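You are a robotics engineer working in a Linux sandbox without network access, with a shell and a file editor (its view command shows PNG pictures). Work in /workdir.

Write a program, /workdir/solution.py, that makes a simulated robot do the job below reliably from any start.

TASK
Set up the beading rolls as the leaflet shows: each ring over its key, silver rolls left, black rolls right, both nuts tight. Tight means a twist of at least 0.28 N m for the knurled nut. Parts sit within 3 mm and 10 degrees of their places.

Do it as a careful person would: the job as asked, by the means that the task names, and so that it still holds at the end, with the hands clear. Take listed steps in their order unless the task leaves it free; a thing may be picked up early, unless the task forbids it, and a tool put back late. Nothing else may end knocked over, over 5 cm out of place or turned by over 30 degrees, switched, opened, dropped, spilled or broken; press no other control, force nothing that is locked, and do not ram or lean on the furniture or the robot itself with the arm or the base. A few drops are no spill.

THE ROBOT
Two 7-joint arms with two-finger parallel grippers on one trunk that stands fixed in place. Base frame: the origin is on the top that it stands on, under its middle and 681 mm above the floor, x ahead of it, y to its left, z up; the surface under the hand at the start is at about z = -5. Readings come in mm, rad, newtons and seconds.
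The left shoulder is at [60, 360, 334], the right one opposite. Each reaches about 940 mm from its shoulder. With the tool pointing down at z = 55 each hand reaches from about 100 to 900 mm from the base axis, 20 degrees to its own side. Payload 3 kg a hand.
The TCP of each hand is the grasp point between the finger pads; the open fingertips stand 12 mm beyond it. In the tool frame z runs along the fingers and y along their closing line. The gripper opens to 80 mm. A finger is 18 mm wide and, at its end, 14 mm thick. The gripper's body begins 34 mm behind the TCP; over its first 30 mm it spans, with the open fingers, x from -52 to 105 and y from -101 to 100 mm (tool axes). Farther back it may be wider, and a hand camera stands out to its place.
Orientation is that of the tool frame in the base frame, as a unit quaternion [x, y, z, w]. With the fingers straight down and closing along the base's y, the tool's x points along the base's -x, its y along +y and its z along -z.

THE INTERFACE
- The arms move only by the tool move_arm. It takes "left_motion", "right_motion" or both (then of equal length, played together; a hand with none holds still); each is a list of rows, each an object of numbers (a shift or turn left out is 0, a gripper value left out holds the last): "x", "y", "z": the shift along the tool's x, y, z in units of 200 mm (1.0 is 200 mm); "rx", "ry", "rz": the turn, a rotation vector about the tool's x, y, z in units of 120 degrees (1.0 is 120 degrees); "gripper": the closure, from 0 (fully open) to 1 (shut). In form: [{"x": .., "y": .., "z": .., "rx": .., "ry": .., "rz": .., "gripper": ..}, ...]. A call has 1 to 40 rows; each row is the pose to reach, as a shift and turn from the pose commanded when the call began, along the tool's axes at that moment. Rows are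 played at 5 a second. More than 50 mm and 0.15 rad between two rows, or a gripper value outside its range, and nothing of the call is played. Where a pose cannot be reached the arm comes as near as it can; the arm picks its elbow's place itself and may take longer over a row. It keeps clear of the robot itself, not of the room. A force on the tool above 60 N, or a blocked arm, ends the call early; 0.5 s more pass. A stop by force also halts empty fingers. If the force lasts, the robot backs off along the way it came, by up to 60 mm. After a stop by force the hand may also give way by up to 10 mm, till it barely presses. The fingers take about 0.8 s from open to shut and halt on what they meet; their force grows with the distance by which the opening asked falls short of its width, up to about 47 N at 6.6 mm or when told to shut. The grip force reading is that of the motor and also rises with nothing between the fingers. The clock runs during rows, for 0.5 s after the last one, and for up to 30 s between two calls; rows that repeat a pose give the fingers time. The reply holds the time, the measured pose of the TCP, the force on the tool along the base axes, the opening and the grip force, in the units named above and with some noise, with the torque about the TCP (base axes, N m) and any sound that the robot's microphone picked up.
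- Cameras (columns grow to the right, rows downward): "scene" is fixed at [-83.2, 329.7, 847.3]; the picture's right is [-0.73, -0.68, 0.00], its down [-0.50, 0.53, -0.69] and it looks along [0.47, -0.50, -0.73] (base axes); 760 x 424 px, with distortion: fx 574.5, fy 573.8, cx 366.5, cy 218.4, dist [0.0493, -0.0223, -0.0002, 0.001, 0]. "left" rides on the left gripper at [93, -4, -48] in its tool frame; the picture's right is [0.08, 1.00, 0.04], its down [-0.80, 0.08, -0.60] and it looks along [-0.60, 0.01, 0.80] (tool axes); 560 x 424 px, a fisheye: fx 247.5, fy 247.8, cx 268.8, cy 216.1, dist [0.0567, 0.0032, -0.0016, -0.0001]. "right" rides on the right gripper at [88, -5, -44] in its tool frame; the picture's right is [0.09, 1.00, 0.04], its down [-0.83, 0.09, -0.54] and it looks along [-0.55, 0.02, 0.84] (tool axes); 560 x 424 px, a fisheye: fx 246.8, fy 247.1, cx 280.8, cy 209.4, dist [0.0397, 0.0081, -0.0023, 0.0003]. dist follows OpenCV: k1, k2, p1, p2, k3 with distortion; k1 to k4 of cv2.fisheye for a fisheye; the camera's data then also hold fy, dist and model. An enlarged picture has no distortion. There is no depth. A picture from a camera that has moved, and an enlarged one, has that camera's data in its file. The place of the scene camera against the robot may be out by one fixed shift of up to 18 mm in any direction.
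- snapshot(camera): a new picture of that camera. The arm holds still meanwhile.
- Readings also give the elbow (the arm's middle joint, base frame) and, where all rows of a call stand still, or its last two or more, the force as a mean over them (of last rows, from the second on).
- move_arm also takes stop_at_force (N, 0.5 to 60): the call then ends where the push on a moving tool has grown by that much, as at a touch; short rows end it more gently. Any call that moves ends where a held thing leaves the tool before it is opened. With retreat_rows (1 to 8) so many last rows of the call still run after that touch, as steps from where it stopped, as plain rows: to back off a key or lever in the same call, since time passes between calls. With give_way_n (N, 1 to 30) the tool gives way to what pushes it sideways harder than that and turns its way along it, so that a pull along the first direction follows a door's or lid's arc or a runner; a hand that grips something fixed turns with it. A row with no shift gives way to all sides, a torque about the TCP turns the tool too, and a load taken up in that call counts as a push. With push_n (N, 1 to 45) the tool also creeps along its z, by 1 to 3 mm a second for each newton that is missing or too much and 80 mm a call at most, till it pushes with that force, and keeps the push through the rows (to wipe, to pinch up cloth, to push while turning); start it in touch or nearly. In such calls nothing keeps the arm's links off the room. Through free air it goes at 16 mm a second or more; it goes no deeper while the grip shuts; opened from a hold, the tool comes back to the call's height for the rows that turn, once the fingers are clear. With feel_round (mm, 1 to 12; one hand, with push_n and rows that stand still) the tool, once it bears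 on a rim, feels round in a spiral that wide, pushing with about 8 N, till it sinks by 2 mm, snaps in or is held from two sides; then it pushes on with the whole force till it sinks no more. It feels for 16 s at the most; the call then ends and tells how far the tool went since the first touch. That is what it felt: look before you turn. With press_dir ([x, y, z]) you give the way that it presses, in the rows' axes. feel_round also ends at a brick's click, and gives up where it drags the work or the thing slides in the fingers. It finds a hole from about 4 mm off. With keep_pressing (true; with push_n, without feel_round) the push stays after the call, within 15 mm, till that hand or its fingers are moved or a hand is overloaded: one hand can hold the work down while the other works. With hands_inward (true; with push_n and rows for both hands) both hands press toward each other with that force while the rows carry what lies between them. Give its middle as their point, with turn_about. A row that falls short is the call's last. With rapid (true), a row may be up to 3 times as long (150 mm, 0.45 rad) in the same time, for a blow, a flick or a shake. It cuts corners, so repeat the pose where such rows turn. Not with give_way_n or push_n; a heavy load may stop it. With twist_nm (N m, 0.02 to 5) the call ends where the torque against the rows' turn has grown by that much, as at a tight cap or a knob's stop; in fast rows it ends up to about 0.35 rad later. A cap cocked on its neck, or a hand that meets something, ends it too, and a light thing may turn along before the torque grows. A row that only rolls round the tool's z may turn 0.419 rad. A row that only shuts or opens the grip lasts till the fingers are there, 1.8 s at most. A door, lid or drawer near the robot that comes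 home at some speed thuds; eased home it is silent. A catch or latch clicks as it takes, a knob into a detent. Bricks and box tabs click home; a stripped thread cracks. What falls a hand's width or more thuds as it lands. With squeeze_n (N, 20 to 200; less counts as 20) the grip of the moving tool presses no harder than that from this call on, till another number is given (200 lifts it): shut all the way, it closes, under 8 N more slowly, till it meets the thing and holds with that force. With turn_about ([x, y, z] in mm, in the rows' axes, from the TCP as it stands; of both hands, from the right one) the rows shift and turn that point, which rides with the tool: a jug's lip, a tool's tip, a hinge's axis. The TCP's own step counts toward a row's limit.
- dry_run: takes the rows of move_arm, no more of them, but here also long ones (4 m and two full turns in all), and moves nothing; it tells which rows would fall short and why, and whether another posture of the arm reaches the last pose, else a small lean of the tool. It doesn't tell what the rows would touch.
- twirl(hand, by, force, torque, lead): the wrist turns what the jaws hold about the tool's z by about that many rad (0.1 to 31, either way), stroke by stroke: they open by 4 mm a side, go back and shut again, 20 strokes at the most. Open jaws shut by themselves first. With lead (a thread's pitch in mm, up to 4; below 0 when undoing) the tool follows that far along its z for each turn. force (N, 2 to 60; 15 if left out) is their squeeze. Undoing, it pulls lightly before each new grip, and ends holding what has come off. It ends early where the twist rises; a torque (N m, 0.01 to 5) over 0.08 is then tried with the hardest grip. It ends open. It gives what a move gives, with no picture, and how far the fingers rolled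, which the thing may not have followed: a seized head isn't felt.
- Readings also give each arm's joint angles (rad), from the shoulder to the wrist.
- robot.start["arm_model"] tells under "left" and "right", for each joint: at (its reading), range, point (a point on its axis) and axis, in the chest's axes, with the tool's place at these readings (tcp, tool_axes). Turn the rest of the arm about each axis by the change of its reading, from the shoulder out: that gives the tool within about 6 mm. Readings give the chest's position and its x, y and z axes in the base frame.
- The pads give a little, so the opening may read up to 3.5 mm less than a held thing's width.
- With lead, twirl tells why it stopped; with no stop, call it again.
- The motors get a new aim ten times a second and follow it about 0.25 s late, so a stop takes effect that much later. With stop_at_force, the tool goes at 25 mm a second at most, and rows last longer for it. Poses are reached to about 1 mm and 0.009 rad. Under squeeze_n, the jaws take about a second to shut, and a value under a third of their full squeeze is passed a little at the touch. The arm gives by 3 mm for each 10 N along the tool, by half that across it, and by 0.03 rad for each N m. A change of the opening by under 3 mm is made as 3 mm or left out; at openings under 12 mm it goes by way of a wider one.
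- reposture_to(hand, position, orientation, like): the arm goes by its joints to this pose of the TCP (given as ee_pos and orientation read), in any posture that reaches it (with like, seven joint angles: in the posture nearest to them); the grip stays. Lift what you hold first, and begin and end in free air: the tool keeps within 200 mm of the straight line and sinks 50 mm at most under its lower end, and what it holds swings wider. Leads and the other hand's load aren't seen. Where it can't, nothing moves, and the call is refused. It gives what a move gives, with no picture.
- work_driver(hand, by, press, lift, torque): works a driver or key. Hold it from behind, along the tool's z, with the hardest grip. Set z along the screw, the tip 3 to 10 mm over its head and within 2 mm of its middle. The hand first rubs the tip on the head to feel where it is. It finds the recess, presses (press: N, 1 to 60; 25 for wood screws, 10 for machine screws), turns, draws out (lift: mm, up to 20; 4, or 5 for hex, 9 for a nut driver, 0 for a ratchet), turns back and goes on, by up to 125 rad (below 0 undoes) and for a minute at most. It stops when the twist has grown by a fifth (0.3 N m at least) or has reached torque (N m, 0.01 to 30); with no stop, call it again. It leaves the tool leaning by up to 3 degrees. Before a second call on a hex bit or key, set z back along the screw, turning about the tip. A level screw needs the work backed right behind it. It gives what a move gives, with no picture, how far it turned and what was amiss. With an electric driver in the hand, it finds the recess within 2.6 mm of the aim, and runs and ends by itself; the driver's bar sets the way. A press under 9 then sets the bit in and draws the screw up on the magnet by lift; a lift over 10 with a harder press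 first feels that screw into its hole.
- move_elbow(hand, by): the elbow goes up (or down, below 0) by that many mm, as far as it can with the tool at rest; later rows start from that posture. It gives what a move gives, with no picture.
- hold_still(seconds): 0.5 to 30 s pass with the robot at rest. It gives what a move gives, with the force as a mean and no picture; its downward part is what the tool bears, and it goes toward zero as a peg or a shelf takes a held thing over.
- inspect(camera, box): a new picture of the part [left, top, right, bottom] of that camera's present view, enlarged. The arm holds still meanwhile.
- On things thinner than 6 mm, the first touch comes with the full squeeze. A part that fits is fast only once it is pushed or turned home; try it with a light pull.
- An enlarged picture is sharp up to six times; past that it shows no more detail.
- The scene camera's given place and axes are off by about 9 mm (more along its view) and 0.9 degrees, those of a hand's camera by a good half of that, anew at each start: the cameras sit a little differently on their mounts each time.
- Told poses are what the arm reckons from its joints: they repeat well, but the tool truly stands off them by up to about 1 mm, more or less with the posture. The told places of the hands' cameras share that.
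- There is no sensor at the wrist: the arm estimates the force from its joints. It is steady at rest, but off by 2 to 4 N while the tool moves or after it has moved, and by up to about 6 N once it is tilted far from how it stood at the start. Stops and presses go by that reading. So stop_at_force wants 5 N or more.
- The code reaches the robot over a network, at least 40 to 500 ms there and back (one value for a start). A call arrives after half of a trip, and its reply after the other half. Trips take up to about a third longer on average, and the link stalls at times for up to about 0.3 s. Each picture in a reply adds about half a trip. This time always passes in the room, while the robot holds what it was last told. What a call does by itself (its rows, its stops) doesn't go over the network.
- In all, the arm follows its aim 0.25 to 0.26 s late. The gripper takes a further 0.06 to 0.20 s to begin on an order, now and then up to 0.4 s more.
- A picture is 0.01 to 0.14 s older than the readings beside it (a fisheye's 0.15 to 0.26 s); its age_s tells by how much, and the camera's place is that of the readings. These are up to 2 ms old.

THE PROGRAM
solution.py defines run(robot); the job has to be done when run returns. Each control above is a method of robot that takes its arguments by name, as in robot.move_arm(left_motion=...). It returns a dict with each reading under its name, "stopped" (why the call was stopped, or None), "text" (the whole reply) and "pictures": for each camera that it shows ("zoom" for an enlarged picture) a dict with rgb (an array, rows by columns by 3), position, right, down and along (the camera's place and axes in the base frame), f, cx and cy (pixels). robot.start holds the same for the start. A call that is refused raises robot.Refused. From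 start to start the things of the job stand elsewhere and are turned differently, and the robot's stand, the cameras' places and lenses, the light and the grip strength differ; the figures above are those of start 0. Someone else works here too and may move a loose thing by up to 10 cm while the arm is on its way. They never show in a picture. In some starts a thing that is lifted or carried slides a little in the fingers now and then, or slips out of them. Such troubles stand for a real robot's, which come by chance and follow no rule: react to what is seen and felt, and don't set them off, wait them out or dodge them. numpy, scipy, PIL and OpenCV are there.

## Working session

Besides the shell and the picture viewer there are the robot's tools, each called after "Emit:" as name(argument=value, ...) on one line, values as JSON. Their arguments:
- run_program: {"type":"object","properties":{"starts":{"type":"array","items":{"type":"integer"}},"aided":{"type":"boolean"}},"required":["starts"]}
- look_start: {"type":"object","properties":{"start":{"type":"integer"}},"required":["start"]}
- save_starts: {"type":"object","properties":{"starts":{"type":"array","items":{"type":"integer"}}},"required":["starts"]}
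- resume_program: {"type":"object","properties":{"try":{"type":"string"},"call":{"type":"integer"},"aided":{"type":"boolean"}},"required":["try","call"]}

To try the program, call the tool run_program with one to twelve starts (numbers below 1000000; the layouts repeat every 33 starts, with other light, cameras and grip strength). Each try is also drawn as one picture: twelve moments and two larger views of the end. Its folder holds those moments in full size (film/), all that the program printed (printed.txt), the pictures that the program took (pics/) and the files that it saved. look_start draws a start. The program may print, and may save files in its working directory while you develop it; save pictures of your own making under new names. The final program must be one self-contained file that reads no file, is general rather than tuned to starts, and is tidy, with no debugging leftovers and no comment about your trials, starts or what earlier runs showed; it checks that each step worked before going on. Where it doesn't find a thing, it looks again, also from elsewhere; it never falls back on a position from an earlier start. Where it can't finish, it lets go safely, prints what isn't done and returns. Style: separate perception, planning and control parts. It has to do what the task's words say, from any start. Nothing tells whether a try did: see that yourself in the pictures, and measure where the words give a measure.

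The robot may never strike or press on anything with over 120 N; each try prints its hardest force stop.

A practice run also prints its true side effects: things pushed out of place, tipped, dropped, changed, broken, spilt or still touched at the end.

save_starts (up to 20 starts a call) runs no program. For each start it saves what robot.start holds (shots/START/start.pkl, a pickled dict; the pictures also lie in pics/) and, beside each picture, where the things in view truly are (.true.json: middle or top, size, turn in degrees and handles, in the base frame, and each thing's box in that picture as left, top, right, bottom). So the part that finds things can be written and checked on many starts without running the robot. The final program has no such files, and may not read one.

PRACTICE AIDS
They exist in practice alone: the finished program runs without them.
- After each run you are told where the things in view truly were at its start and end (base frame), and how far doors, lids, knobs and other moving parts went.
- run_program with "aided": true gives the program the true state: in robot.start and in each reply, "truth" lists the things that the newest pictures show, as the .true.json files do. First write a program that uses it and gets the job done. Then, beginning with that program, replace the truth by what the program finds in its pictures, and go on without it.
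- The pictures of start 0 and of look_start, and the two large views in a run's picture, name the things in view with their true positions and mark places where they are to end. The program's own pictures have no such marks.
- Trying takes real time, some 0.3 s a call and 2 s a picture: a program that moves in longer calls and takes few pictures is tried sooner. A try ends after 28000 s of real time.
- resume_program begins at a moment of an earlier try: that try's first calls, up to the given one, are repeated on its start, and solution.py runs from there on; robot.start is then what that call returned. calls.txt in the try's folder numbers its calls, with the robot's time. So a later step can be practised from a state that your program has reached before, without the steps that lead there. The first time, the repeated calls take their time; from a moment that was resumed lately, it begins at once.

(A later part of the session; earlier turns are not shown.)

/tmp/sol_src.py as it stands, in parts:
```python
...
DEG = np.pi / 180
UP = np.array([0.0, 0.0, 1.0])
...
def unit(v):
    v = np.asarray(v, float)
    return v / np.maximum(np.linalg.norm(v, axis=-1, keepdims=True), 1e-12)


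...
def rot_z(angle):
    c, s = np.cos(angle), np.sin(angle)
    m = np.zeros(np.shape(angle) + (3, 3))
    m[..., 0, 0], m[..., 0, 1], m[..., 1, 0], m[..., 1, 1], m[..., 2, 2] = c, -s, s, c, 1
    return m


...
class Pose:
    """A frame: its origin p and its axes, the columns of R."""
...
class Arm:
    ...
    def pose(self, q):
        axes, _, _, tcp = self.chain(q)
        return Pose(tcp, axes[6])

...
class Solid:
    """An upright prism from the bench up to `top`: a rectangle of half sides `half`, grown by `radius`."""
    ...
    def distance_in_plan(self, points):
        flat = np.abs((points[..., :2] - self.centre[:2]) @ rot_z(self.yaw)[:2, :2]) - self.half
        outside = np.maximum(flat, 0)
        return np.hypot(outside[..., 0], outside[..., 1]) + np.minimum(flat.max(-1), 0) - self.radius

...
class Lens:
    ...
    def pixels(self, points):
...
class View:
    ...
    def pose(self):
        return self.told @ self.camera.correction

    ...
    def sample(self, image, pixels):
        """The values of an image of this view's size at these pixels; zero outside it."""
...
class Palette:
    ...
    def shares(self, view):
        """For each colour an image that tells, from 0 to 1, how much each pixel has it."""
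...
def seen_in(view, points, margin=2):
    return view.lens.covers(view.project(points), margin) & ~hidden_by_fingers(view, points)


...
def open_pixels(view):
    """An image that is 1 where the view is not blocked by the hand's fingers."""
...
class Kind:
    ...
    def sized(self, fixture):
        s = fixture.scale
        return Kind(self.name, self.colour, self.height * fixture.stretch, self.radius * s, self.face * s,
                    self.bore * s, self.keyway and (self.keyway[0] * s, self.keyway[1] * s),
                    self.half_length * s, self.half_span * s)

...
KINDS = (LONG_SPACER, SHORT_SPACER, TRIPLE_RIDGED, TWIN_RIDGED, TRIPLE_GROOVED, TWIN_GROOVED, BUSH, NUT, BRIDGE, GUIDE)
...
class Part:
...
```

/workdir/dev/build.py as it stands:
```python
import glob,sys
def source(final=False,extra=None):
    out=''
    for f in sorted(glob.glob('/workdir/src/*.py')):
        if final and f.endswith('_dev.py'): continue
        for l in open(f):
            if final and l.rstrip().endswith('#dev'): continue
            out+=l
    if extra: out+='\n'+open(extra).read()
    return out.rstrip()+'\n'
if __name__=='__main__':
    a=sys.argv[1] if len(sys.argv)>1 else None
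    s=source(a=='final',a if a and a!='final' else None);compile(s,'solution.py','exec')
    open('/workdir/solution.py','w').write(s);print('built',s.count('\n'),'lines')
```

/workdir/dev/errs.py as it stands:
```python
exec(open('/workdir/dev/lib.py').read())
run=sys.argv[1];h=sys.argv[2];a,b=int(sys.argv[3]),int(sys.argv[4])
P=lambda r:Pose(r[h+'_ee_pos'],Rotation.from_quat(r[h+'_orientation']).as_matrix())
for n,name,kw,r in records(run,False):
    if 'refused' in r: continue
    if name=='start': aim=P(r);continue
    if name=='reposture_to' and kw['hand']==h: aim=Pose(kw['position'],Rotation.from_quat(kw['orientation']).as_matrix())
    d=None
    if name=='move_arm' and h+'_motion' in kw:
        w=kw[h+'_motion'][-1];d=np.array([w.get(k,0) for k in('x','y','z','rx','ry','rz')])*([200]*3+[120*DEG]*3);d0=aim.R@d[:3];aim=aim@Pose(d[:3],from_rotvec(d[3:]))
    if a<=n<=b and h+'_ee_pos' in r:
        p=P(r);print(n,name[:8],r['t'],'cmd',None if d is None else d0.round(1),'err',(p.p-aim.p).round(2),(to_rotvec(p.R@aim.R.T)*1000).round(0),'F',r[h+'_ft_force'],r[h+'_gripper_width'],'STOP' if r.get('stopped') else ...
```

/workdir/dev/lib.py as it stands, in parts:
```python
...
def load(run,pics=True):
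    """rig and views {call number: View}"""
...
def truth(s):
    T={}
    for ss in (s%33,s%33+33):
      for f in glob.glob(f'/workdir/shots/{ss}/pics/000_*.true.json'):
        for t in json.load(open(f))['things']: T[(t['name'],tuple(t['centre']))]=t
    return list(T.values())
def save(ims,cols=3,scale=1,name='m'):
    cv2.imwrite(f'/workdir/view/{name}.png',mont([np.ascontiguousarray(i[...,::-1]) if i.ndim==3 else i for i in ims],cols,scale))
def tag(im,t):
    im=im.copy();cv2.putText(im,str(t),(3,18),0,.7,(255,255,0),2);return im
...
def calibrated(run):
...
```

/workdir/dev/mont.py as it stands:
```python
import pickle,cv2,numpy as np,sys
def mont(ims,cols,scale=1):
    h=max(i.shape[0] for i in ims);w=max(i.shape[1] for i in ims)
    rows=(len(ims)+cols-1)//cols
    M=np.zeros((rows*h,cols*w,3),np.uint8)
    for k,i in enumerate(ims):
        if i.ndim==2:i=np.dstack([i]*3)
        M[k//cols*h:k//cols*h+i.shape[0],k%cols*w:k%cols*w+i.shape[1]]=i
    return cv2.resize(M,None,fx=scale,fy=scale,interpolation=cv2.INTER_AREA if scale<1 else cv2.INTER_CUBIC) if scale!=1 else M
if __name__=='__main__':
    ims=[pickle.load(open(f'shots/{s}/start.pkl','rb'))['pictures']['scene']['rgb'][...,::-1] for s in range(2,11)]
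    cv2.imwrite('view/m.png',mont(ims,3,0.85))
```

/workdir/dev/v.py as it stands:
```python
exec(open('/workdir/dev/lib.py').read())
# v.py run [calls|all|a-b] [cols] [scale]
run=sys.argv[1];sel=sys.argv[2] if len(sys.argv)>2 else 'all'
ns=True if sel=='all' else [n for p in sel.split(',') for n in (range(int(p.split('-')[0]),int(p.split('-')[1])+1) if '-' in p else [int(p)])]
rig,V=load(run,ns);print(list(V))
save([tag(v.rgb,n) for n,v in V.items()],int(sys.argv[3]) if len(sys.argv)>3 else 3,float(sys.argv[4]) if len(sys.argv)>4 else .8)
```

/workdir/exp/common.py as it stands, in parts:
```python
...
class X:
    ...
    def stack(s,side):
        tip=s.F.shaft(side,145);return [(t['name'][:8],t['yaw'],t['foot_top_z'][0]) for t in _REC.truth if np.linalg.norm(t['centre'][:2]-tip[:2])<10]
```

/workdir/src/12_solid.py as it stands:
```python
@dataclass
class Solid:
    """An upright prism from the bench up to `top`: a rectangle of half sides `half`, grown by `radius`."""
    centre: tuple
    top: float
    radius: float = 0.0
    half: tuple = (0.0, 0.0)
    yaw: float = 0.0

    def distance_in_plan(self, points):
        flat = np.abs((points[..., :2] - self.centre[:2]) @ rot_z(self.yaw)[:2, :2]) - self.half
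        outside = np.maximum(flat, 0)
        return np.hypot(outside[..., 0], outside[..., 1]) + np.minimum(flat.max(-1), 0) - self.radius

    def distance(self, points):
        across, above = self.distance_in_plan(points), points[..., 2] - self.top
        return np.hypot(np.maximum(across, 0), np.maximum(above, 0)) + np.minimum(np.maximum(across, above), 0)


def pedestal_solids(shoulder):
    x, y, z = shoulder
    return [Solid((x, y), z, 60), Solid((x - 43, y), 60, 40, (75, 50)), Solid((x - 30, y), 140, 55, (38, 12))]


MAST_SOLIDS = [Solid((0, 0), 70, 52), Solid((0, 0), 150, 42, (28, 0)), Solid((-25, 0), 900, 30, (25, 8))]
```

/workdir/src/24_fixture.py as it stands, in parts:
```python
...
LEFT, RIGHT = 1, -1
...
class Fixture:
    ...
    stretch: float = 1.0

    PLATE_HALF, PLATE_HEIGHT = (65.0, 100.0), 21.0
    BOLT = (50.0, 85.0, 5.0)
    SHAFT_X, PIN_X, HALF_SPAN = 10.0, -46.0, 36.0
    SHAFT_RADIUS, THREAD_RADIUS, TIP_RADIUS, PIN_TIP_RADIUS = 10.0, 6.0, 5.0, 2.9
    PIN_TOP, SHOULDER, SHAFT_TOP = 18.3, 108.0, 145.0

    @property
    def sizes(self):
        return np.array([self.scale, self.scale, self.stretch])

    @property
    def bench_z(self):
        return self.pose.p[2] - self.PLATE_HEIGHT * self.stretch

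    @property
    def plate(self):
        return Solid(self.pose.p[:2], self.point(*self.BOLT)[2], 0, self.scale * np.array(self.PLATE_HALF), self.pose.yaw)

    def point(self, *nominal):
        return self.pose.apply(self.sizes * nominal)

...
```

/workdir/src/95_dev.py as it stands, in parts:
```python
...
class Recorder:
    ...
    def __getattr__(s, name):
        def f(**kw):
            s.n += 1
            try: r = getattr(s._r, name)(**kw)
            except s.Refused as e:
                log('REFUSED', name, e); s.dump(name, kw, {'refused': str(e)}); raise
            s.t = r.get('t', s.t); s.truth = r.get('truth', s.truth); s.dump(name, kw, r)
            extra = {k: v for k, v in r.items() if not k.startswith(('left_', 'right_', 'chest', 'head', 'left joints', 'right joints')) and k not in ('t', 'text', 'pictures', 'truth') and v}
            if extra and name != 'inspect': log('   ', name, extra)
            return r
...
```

Emit:
run_program(starts=[2], aided=true)

```text
start 2: the program crashed; ended at 123 s after 81 calls; force stops 1, the hardest at 72 N; side effects: none; picture: runs/011_start2/film.png
truly, at the start (base frame, mm): long spacer middle [412.0, -183.0, 11.0], turned -89.0 degrees; triple ridged roll middle [367.0, -249.0, 11.0], turned -152.0 degrees; short spacer middle [266.0, -300.0, 7.0], turned -80.0 degrees; twin ridged roll middle [417.0, 69.0, 13.0], turned -130.0 degrees; brass bush middle [301.0, 128.0, 7.0], turned 128.0 degrees; long spacer middle [467.0, 209.0, 11.0], turned 119.0 degrees; triple grooved roll middle [478.0, 141.0, 11.0], turned 113.0 degrees; short spacer middle [129.0, -68.0, 7.0], turned -30.0 degrees; twin grooved roll middle [178.0, -193.0, 13.0], turned -50.0 degrees; brass bush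 middle [235.0, -517.0, 7.0], turned -130.0 degrees; steady bridge middle [413.0, -463.0, 7.0], turned -144.0 degrees; rim guide middle [308.0, 207.0, 13.0], turned -65.0 degrees; knurled nut middle [244.0, -441.0, 8.0], turned -149.0 degrees; knurled nut middle [422.0, -327.0, 8.0], turned 41.0 degrees; leaflet middle [575.0, -119.0, 119.0], turned -89.0 degrees; deionised water jug middle [603.0, -548.0, 127.0], turned 121.0 degrees
truly, at the end (base frame, mm): long spacer middle [298.0, -159.0, 32.0], turned -93.0 degrees; triple ridged roll middle [298.0, -94.0, 130.0], turned -103.0 degrees; short spacer middle [266.0, -300.0, 7.0], turned -80.0 degrees; twin ridged roll middle [417.0, 69.0, 13.0], turned -130.0 degrees; brass bush middle [301.0, 128.0, 7.0], turned 128.0 degrees; long spacer middle [381.0, 248.0, 11.0], turned 115.0 degrees; triple grooved roll middle [478.0, 142.0, 11.0], turned 115.0 degrees; short spacer middle [129.0, -68.0, 7.0], turned -30.0 degrees; twin grooved roll middle [178.0, -193.0, 13.0], turned -50.0 degrees; brass bush middle [235.0, -517.0, 7.0], turned -130.0 degrees; steady bridge middle [413.0, -463.0, 7.0], turned -144.0 degrees; rim guide middle [308.0, 207.0, 13.0], turned -65.0 degrees; knurled nut middle [244.0, -441.0, 8.0], turned -149.0 degrees; knurled nut middle [422.0, -327.0, 8.0], turned 41.0 degrees
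Traceback (most recent call last):
  File "solution.py", line 1274, in run
    x.go(h,q1);rig.set_opening(h,80);rig.look(h,g.p,45)
    ~~~~^^^^^^
  File "solution.py", line 1247, in go
    for w in s.pl.route(h,q,s.balls): s.rig.hop(h,w)
             ~~~~~~~~~~^^^^^^^^^^^^^
TypeError: 'NoneType' object is not iterable
```

```bash
cd /workdir && cut -c1-330 runs/011_start2/log.txt | grep -v "move_arm {'stopped"
```

```text
[2 t2] plan 103.68 right [-0.38  0.12  0.78  2.74 -0.27  0.33  0.46] [-0.08 -0.81  0.9   2.9   0.76  0.98 -0.18]
[9 t13] grip 31.8 [ 1.1 -1.   2.2] [-0.3 -0.1 -0.1]
[11 t14] {'name': 'long spacer', 'centre': [412.0, -184.0, 81.0], 'yaw': -88.0, 'tilt': 0, 'foot_top_z': [68.0, 93.0]} [ 411.7 -183.4   95.6]
[16 t22] insert 7 1 True [-0.18  0.94 13.42] [-0.1  0.9  1.4] bottom nominal 98.8
[17 t22] {'name': 'long spacer', 'centre': [298.0, -158.0, 126.0], 'yaw': -81.0, 'tilt': 2, 'foot_top_z': [113.0, 140.0]}
[18 t23]     move_arm {'heard': 'thud'}
[20 t25] END [('long spa', -93.0, 20.0)]
[20 t25] plan inf left [-1.93 -0.24  2.36  2.6   0.44  0.4   0.54] [ 2.83 -0.36 -1.72  2.31 -0.49  0.84 -1.55]
[27 t40]     move_arm {'stops so far': '1, the hardest at 72 N'}
[27 t40] grip 0.0 [ 0.2  1.2 -0.1] [ 0.6  0.1 10.5]
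[28 t41]     move_arm {'stops so far': '1, the hardest at 72 N'}
[29 t41] {'name': 'triple grooved roll', 'centre': [477.0, 141.0, 11.0], 'yaw': 114.0, 'tilt': 0, 'foot_top_z': [-1.0, 24.0]} [467.4 209.1  96. ]
[30 t43]     reposture_to {'stops so far': '1, the hardest at 72 N'}
[31 t46]     reposture_to {'stops so far': '1, the hardest at 72 N'}
[32 t51]     reposture_to {'stops so far': '1, the hardest at 72 N'}
[33 t52]     hold_still {'stops so far': '1, the hardest at 72 N'}
[35 t53]     move_arm {'stops so far': '1, the hardest at 72 N'}
[36 t55] insert 7 0 True [ 0.15  0.01 20.16] [1.4 0.7 1.8] bottom nominal 129.89
[37 t55] {'name': 'long spacer', 'centre': [298.0, -159.0, 32.0], 'yaw': -93.0, 'tilt': 0, 'foot_top_z': [20.0, 45.0]}
[38 t56]     move_arm {'stops so far': '1, the hardest at 72 N'}
[39 t58]     move_arm {'stops so far': '1, the hardest at 72 N'}
[40 t58] END []
[40 t58] plan 3.6 right [ 0.13 -0.06  0.23  2.95  0.06  0.25 -1.23] [ 0.63 -0.41  0.23  2.82  0.14  0.73 -1.71]
[41 t63]     reposture_to {'stops so far': '1, the hardest at 72 N'}
[42 t66]     reposture_to {'stops so far': '1, the hardest at 72 N'}
[43 t68]     reposture_to {'stops so far': '1, the hardest at 72 N'}
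[44 t70]     move_arm {'stops so far': '1, the hardest at 72 N'}
[46 t71]     move_arm {'stops so far': '1, the hardest at 72 N'}
[47 t73]     move_arm {'stops so far': '1, the hardest at 72 N'}
[47 t73] grip 47.0 [0.9 0.7 2.9] [-0.1 -0.4  0. ]
[48 t74]     move_arm {'stops so far': '1, the hardest at 72 N'}
[49 t74] {'name': 'triple ridged roll', 'centre': [367.0, -249.0, 81.0], 'yaw': -152.0, 'tilt': 0, 'foot_top_z': [68.0, 93.0]} [ 366.9 -249.5   95.8]
[50 t78]     reposture_to {'stops so far': '1, the hardest at 72 N'}
[51 t79]     reposture_to {'stops so far': '1, the hardest at 72 N'}
[52 t80]     hold_still {'stops so far': '1, the hardest at 72 N'}
[54 t81]     move_arm {'stops so far': '1, the hardest at 72 N'}
[55 t84] insert -11 1 True [-0.45  0.11 23.32] [ 0.2 -0.2 -2.4] bottom nominal 109.06
[56 t84] {'name': 'triple ridged roll', 'centre': [296.0, -93.0, 135.0], 'yaw': -101.0, 'tilt': 0, 'foot_top_z': [123.0, 148.0]}
[57 t85]     move_arm {'stops so far': '1, the hardest at 72 N'}
[58 t87]     move_arm {'stops so far': '1, the hardest at 72 N'}
[59 t87] END [('triple r', -103.0, 113.0)]
[59 t87] plan inf left [-1.02  1.65  1.51  2.37 -1.66  1.58  1.75] [-1.23 -0.3   2.34  2.11  0.28  0.84 -2.36]
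[60 t90]     reposture_to {'stops so far': '1, the hardest at 72 N'}
[61 t93]     reposture_to {'stops so far': '1, the hardest at 72 N'}
[62 t95]     reposture_to {'stops so far': '1, the hardest at 72 N'}
[63 t98]     reposture_to {'stops so far': '1, the hardest at 72 N'}
[64 t100]     move_arm {'stops so far': '1, the hardest at 72 N'}
[66 t101]     move_arm {'stops so far': '1, the hardest at 72 N'}
[67 t102]     move_arm {'stops so far': '1, the hardest at 72 N'}
[67 t102] grip 48.5 [1.1 0.2 0.3] [-0.7  0.1 -0.5]
[69 t103] {'name': 'triple grooved roll', 'centre': [478.0, 142.0, 11.0], 'yaw': 115.0, 'tilt': 0, 'foot_top_z': [-1.0, 24.0]} [477.9 141.1  96.5]
[70 t106]     reposture_to {'stops so far': '1, the hardest at 72 N'}
[71 t108]     reposture_to {'stops so far': '1, the hardest at 72 N'}
[72 t112]     reposture_to {'stops so far': '1, the hardest at 72 N'}
[73 t113]     hold_still {'stops so far': '1, the hardest at 72 N'}
[75 t114]     move_arm {'stops so far': '1, the hardest at 72 N'}
[76 t116] insert -11 0 True [-0.08 -0.06 20.86] [-0.4 -0.6  1.4] bottom nominal 130.61
[77 t116] {'name': 'triple ridged roll', 'centre': [298.0, -94.0, 130.0], 'yaw': -103.0, 'tilt': 10, 'foot_top_z': [113.0, 147.0]}
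[78 t117]     move_arm {'stops so far': '1, the hardest at 72 N'}
[79 t118]     move_arm {'stops so far': '1, the hardest at 72 N'}
[80 t118] END [('long spa', -93.0, 20.0)]
[80 t118] plan 4.95 right [ 1.    0.15 -0.86  2.77 -2.75 -0.29 -0.75] [ 0.64 -0.38  0.23  2.83  0.13  0.69 -2.84]
[81 t123]     reposture_to {'stops so far': '1, the hardest at 72 N'}
```

```bash
cd /workdir && grep "move_arm {'stopped" runs/011_start2/log.txt | cut -c1-300; python3 dev/errs.py 011 left 22 29;python3 dev/errs.py 011 left 64 69; python3 dev/errs.py 011 right 53 58; python3 dev/v.py 011 25,17,53,56,59,69
```

```text
[16 t22]     move_arm {'stopped': "stopped in row 12 (right hand): the force on the tool changed by as much as was asked; the commanded pose now lies on the row's line, as far along as the tool got", 'stopped in row 12 (right hand)': "the force on the tool changed by as much as was asked; the comman
[26 t38]     move_arm {'stopped': 'stopped in row 3 (left hand): the force on the tool passed its limit at 72 N (the readings are from after the stop); the commanded pose is now the measured one', 'stops so far': '1, the hardest at 72 N', 'stopped in row 3 (left hand)': 'the force on the tool passed
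[36 t55]     move_arm {'stopped': "stopped in row 7 (left hand): the force on the tool changed by as much as was asked; the commanded pose now lies on the row's line, as far along as the tool got", 'stops so far': '1, the hardest at 72 N', 'stopped in row 7 (left hand)': "the force on the tool chang
[55 t84]     move_arm {'stopped': "stopped in row 10 (right hand): the force on the tool changed by as much as was asked; the commanded pose now lies on the row's line, as far along as the tool got", 'stops so far': '1, the hardest at 72 N', 'stopped in row 10 (right hand)': "the force on the tool c
[68 t103]     move_arm {'stopped': 'stopped in row 3 (left hand): the held thing left the tool; the commanded pose is now the measured one', 'stops so far': '1, the hardest at 72 N', 'stopped in row 3 (left hand)': 'the held thing left the tool; the commanded pose is now the measured one'}
[76 t116]     move_arm {'stopped': "stopped in row 6 (left hand): the force on the tool changed by as much as was asked; the commanded pose now lies on the row's line, as far along as the tool got", 'stops so far': '1, the hardest at 72 N', 'stopped in row 6 (left hand)': "the force on the tool chan
22 repostur 33.0 cmd None err [-0.15 -0.52 -0.37] [2. 0. 4.] F [-0.1, -0.4, -0.2] 79.9 
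23 repostur 35.2 cmd None err [0.1 0.3 0.1] [-1.  2. -1.] F [0.5, 0.8, -0.6] 79.9 
24 move_arm 36.2 cmd [0. 0. 0.] err [0.2 0.1 0.1] [ 2.  1. -1.] F [0.5, 0.8, -0.7] 79.9 
26 move_arm 37.7 cmd [  0.   0. -70.] err [ 0.4 -0.1 10.2] [-4. -1. -1.] F [1.3, 0.1, 0.4] 79.9 STOP
27 move_arm 39.7 cmd [0. 0. 0.] err [ 0.6  0.1 10.5] [-2.  1. -1.] F [0.2, 1.2, -0.1] 0.0 
28 move_arm 40.9 cmd [-0.3 -0.1 59.8] err [ 0.74  0.23 10.2 ] [ 1. -2. -1.] F [0.2, -0.9, 0.1] 0.0 
64 move_arm 99.5 cmd [0. 0. 0.] err [-0.2  0.4  0.3] [-2. -0.  1.] F [0.3, -1.4, 0.8] 79.9 
66 move_arm 100.8 cmd [ -0.  -0. -70.] err [ 0.2 -0.5 -0.4] [ 0. -2. -1.] F [0.2, 0.6, 0.1] 79.9 
67 move_arm 102.2 cmd [0. 0. 0.] err [-0.7  0.1 -0.5] [-2. -0.  1.] F [1.1, 0.2, 0.3] 48.5 
68 move_arm 103.4 cmd [-0. -0. 70.] err [-0.1  0.1  0.5] [-2.  2.  1.] F [-0.1, -1.7, 0.3] 5.9 STOP
54 move_arm 81.4 cmd [ -0.  -0. -25.] err [-0.15  0.01  0.02] [ 2. -1. -5.] F [1.3, 0.5, -1.0] 47.0 
55 move_arm 84.0 cmd [ -0.   0. -64.] err [-0.45  0.11 23.32] [ 2. -1. -3.] F [0.2, -0.2, -2.4] 47.0 STOP
57 move_arm 85.3 cmd [0. 0. 0.] err [-0.45  0.11 23.42] [ 2. -1. -3.] F [0.4, -0.6, 1.1] 54.8 
58 move_arm 86.7 cmd [ 0.5  0.  80.7] err [-0.26 -0.63 23.63] [ 4. -1.  0.] F [1.2, -0.7, -0.1] 54.8 
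[17, 25, 53, 56, 59, 69]
```

View /workdir/view/m.png

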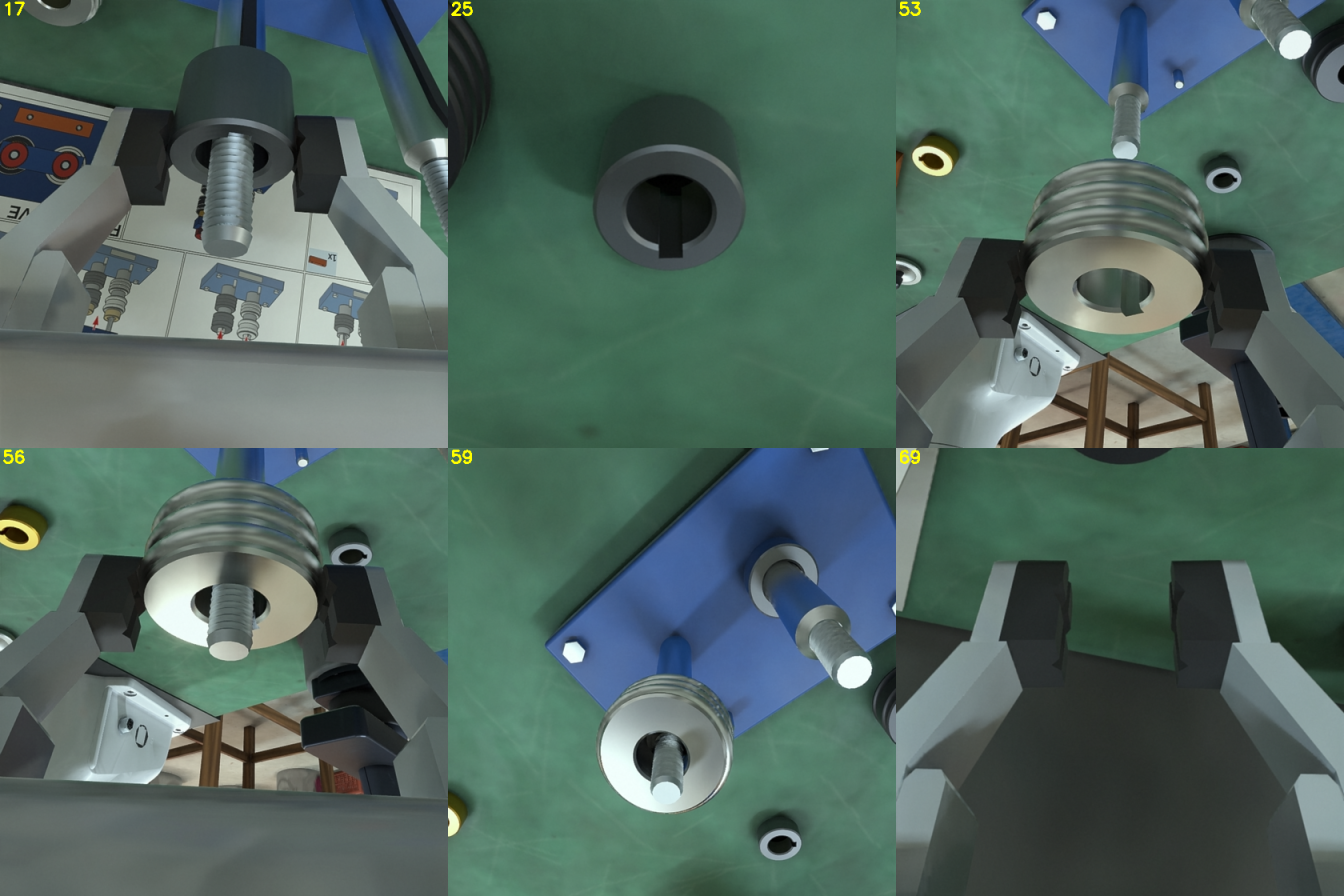

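```bash
cd /workdir
sed -i "s/and k not in ('t', 'text', 'pictures', 'truth') and v}/and k not in ('t', 'text', 'pictures', 'truth', 'stops so far') and not k.startswith('stopped in') and v}\n            if extra.get('stopped'): extra['stopped'] = extra['stopped'].split('; the commanded')[0]/" src/95_dev.py
python3 - <<'E'
exec(open('/workdir/dev/lib.py').read())
from collections import Counter
names=[k.name for k in KINDS];C=Counter();D=[];H=[]
for s in range(33):
    T=truth(s);st=pickle.load(open(f'shots/{s}/start.pkl','rb'));H.append(st['left_ee_pos']+st['right_ee_pos'])
    for t in T:
        if t['name'] not in names:
            C[t['name']]+=1
            S=Solid(t['centre'][:2],t['foot_top_z'][1],0,np.array(t['size'][:2])/2,t['yaw']*DEG)
            for p in T:
                if p['name'] in names: D.append((round(float(S.distance_in_plan(np.array(p['centre'])))),s,p['name'],t['name'],t['foot_top_z'][1]))
print(C);D.sort();print([d for d in D if d[3]=='leaflet'][:8]);print([d for d in D if d[3]!='leaflet'][:10])
H=np.array(H);print(H.min(0),H.max(0))
print('min x of distractors',sorted((t['centre'][0],t['centre'][1],t['name'],s) for s in range(33) for t in truth(s) if t['name'] not in names)[:6])
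for s in (1,2,8,28):
    p,R,sc,k,_=pickle.load(open(f'runs/009_start{s}/cal.pkl','rb'));T=truth(s)
    hs={k_.name:k_.height for k_ in KINDS};kk=[((t['size'][2]-.5)/hs[t['name']],(t['size'][2]+.5)/hs[t['name']]) for t in T if t['name'] in hs]
    lo=max(max(t['foot_top_z'][0]-.5,t['foot_top_z'][1]-.5-hs[t['name']]*k,t['centre'][2]-.5-hs[t['name']]*k/2) for t in T if t['name'] in hs)
    hi=min(min(t['foot_top_z'][0]+.5,t['foot_top_z'][1]+.5-hs[t['name']]*k,t['centre'][2]+.5-hs[t['name']]*k/2) for t in T if t['name'] in hs)
    print(s,'k',round(k,3),round(max(a for a,b in kk),3),round(min(b for a,b in kk),3),'bench',round(lo,2),round(hi,2),'plate h/k',round((p[2]-(lo+hi)/2)/k,2),'h',round(p[2]-(lo+hi)/2,2))
E
```

```text
Counter({'leaflet': 31, 'cup lid': 9, 'spray bottle': 8, 'deionised water jug': 8, 'plastic cup': 7})
[(36, 20, 'rim guide', 'leaflet', 241.0), (36, 24, 'brass bush', 'leaflet', 268.0), (38, 13, 'brass bush', 'leaflet', 279.0), (42, 18, 'short spacer', 'leaflet', 271.0), (43, 31, 'knurled nut', 'leaflet', 263.0), (47, 1, 'triple grooved roll', 'leaflet', 289.0), (48, 6, 'triple grooved roll', 'leaflet', 266.0), (49, 16, 'twin grooved roll', 'leaflet', 237.0)]
[(85, 20, 'long spacer', 'spray bottle', 252.0), (85, 23, 'brass bush', 'plastic cup', 90.0), (86, 14, 'knurled nut', 'plastic cup', 101.0), (86, 15, 'brass bush', 'plastic cup', 106.0), (88, 32, 'triple ridged roll', 'spray bottle', 251.0), (89, 15, 'long spacer', 'plastic cup', 106.0), (94, 28, 'long spacer', 'deionised water jug', 257.0), (94, 31, 'triple grooved roll', 'deionised water jug', 270.0), (99, 0, 'triple ridged roll', 'deionised water jug', 252.0), (106, 6, 'brass bush', 'deionised water jug', 281.0)]
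[ 440.6  -83.4  304.4  324.  -523.1  311.1] [676.1 497.4 420.9 694.4  17.1 426.9]
min x of distractors [(258.0, 386.0, 'plastic cup', 14), (263.0, 422.0, 'spray bottle', 20), (356.0, 515.0, 'cup lid', 17), (369.0, 556.0, 'cup lid', 30), (402.0, 355.0, 'cup lid', 1), (423.0, -473.0, 'plastic cup', 22)]
1 k 1.145 1.135 1.139 bench -3.5 -3.39 plate h/k 21.19 h 24.27
2 k 0.965 0.95 0.969 bench -1.19 -1.05 plate h/k 20.37 h 19.66
8 k 0.985 0.972 0.981 bench -1.28 -1.28 plate h/k 22.78 h 22.45
28 k 0.893 0.883 0.904 bench -4.5 -4.28 plate h/k 21.67 h 19.35
```

```bash
cd /workdir && cat > src/30_room.py <<'E'

# ======================================================================================
# Perception: what stands in the way
# ======================================================================================

class Room:
    """The bench, its walls and the things on it.

    The base and the parts are solids. Other things are not told apart: all space up to their
    greatest height counts as taken until a camera has seen the mat through it.
    """

    CELL = 8.0
    LOW, HIGH = np.array([-72.0, -1104.0, 0.0]), np.array([960.0, 720.0, 320.0])

    def __init__(self, shoulders):
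        steps = [np.arange(low, high, self.CELL, dtype=np.float32) for low, high in zip(self.LOW, self.HIGH)]
        self.cells = np.stack(np.meshgrid(*steps, indexing="ij"), -1)
        self.unseen = np.ones(self.cells.shape[:3], bool)
        self.sights = []
        self.mounts = [mount_solid(shoulder) for shoulder in shoulders]
        self.fixed, self.mounted, self.loose = [], [], []
        self.bench_z = 0.0
        self.walls = [(np.array([1.0, 0, 0]), 720.0), (np.array([0, -1.0, 0]), 560.0)]
        self.excused_below = np.zeros(self.cells.shape[:2])
        self.excused_below[self.cells[:, :, 0, 0] < 20] = np.inf
        for solid in self.mounts + MAST_SOLIDS:
            self.excuse(solid, 60, np.inf)
        self.update()

    def excuse(self, solid, margin, headroom):
        """Notes that what hides the mat round a solid is that solid itself."""
        near = solid.distance_in_plan(self.cells[:, :, 0]) < margin
        self.excused_below[near] = np.maximum(self.excused_below[near], solid.top + headroom)

    def add_fixture(self, fixture):
        self.bench_z = fixture.bench_z
        self.fixed = fixture.solids()
        self.excuse(fixture.plate, 12, np.inf)
        self.excuse(fixture.plate, 32, 40)

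    def carve(self, view, palette):
        """Frees the cells through which a view shows the mat."""
        mat = cv2.medianBlur((palette.shares(view)["mat"] * open_pixels(view) > 0.5).astype(np.uint8), 5)
        mat[[0, -1]] = mat[:, [0, -1]] = 0
        inside = cv2.distanceTransform(mat, cv2.DIST_L2, 3) / view.lens.focal[0]

        def shows_mat(points):
            local = view.pose.local(points)
            return view.sample(inside, view.lens.pixels(local)) * local[..., 2] > 0.6 * self.CELL

        self.unseen[self.unseen] = ~shows_mat(self.cells[self.unseen])
        ground = self.cells[:, :, 0]
        steepness = unit(view.pose.p - ground)[..., 2] * seen_in(view, ground, 8)
        self.sights.append((steepness.astype(np.float32), shows_mat(ground)))

    def forget_views(self):
        self.unseen[:], self.sights = True, []

    def find_walls(self, yaw):
        """Puts walls along the far and the right edge of the mat as far as it has been seen."""
        mat = ndimage.binary_opening(np.any([shown for _, shown in self.sights], 0), iterations=2)
        labels, _ = ndimage.label(ndimage.binary_dilation(mat, iterations=6))
        points = self.cells[:, :, 0][mat & (labels == np.bincount(labels[mat]).argmax())]
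        self.walls = [(normal, (points @ normal).max() + self.CELL) for normal in (rot_z(yaw)[:, 0], -rot_z(yaw)[:, 1])]

    def update(self):
        """Works out the distance to the taken cells: those that join up with where the mat is covered."""
        covered = np.ones(self.cells.shape[:2], bool)
        if self.sights:
            steepness, shown = (np.array(stack) for stack in zip(*self.sights))
            among_steepest = steepness >= np.maximum(np.sort(steepness, 0)[-3:][0], 0.85 * steepness.max(0))
            covered = ndimage.binary_dilation((among_steepest & ~shown).any(0), iterations=2)
        for part in self.loose:
            self.excuse(part.solid, 22, 30)
        taken = self.unseen & covered[..., None] & (self.cells[..., 2] >= self.excused_below[..., None])
        labels, _ = ndimage.label(taken, np.ones((3, 3, 3)))
        taken &= np.isin(labels, np.unique(labels[:, :, :4]))
        self.heights = np.where(taken, self.cells[..., 2], -1).max(2)
        levels = np.arange(self.cells.shape[2] + 16) * self.CELL
        self.field = ndimage.distance_transform_edt(levels > self.heights[..., None]).astype(np.float32) * self.CELL

    def distance_to_walls(self, points):
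        return np.min([offset - points @ normal for normal, offset in self.walls], 0)

    def distance(self, points, ignore=()):
        """The distance from each point to the nearest thing, leaving out the parts in `ignore`."""
        index = np.moveaxis((points - self.LOW) / self.CELL, -1, 0)
        beyond = np.maximum(np.maximum(self.LOW - points, points - self.HIGH), 0).max(-1)
        gap = np.maximum(ndimage.map_coordinates(self.field, index, order=1, mode="nearest"), beyond)
        gap = np.minimum(gap, self.distance_to_walls(points))
        if BENCH not in ignore:
            gap = np.minimum(gap, points[..., 2] - self.bench_z)
        solids = self.mounts + self.fixed + [part.solid for part in self.mounted + self.loose if part not in ignore]
        for solid in solids:
            near = (points[..., 2] < solid.top + 100) & (np.abs(points[..., :2] - solid.centre[:2]).max(-1) < solid.reach + 100)
            if near.any():
                gap[near] = np.minimum(gap[near], solid.distance(points[near]))
        return gap


BENCH = "the bench top"

E
python3 - <<'E'
import re
p='/workdir/src/12_solid.py';s=open(p).read()
s=s.replace('''    def distance_in_plan(self, points):''','''    @property
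    def reach(self):
        return np.hypot(*self.half) + self.radius

    def distance_in_plan(self, points):''')
s=s.replace('''MAST_SOLIDS =''','''def mount_solid(shoulder):
    return Solid((shoulder[0] - 23, shoulder[1]), 0, 0, (108, 105))


MAST_SOLIDS =''')
open(p,'w').write(s)
p='/workdir/src/24_fixture.py';s=open(p).read()
s=s.replace('''    def point(self, *nominal):''','''    def solids(self):
        posts = [(self.SHAFT_X, self.SHOULDER + 3, self.SHAFT_RADIUS + 2), (self.SHAFT_X, self.SHAFT_TOP, self.THREAD_RADIUS),
                 (self.PIN_X, self.PIN_TOP, 4)]
        tops = [(self.point(x, side * self.HALF_SPAN, z), radius) for x, z, radius in posts for side in (LEFT, RIGHT)]
        return [self.plate] + [Solid(top[:2], top[2], radius * self.scale) for top, radius in tops]

    def point(self, *nominal):''')
open(p,'w').write(s)
E
cat >> dev/lib.py <<'E'
def roommap(room,T=(),z=3):
    H=room.heights[::-1,::-1];im=cv2.applyColorMap(np.clip(H*255/320,0,255).astype(np.uint8),cv2.COLORMAP_TURBO)[...,::-1].copy();im[H<0]=235
    im=cv2.resize(im,None,fx=z,fy=z,interpolation=0)
    px=lambda P:((np.array(H.shape)-.5-(np.array(P)[...,:2]-room.LOW[:2])/room.CELL)*z)[...,::-1]
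    for t in T:
        c=np.array([(1,1),(1,-1),(-1,-1),(-1,1)])*np.array(t['size'][:2])/2@rot_z(t['yaw']*DEG)[:2,:2].T+t['centre'][:2]
        cv2.polylines(im,[px(c).round().astype(np.int32)],True,(0,0,0),1)
    for n,o in room.walls: d=np.cross(n,UP);cv2.line(im,*[tuple(px(n*o+k*d).astype(int).tolist()) for k in(-1500,1500)],(255,0,255),1)
    return im
E
cat > dev/t4.py <<'E'
exec(open('/workdir/dev/lib.py').read())
import time
ims=[]
for run in sorted(glob.glob('/workdir/runs/009*')):
    rig,V,pal,F=calibrated(run);t=time.time();T=truth(int(run.split('start')[1]))
    room=Room([a.shoulder for a in rig.arms.values()]);print(time.time()-t);room.add_fixture(F)
    K={k.name:k.sized(F) for k in KINDS}
    room.loose=[Part(K[t['name']],Pose((*t['centre'][:2],t['foot_top_z'][1]),rot_z(t['yaw']*DEG))) for t in T if t['name'] in K]
    for v in V[:-2]: room.carve(v,pal)
    print(time.time()-t);room.find_walls(F.pose.yaw);room.update();print(time.time()-t,[round(o) for n,o in room.walls])
    ims.append(tag(roommap(room,T),run[-7:]))
save(ims,2)
E
python3 dev/t4.py
```

```text
0.23291254043579102
2.3789639472961426
2.5924735069274902 [732, 914]
0.14557909965515137
2.1695709228515625
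2.363710403442383 [699, 717]
0.15570688247680664
2.099381923675537
2.251197099685669 [688, 584]
0.14890456199645996
1.7914564609527588
1.9586353302001953 [733, 1102]
```

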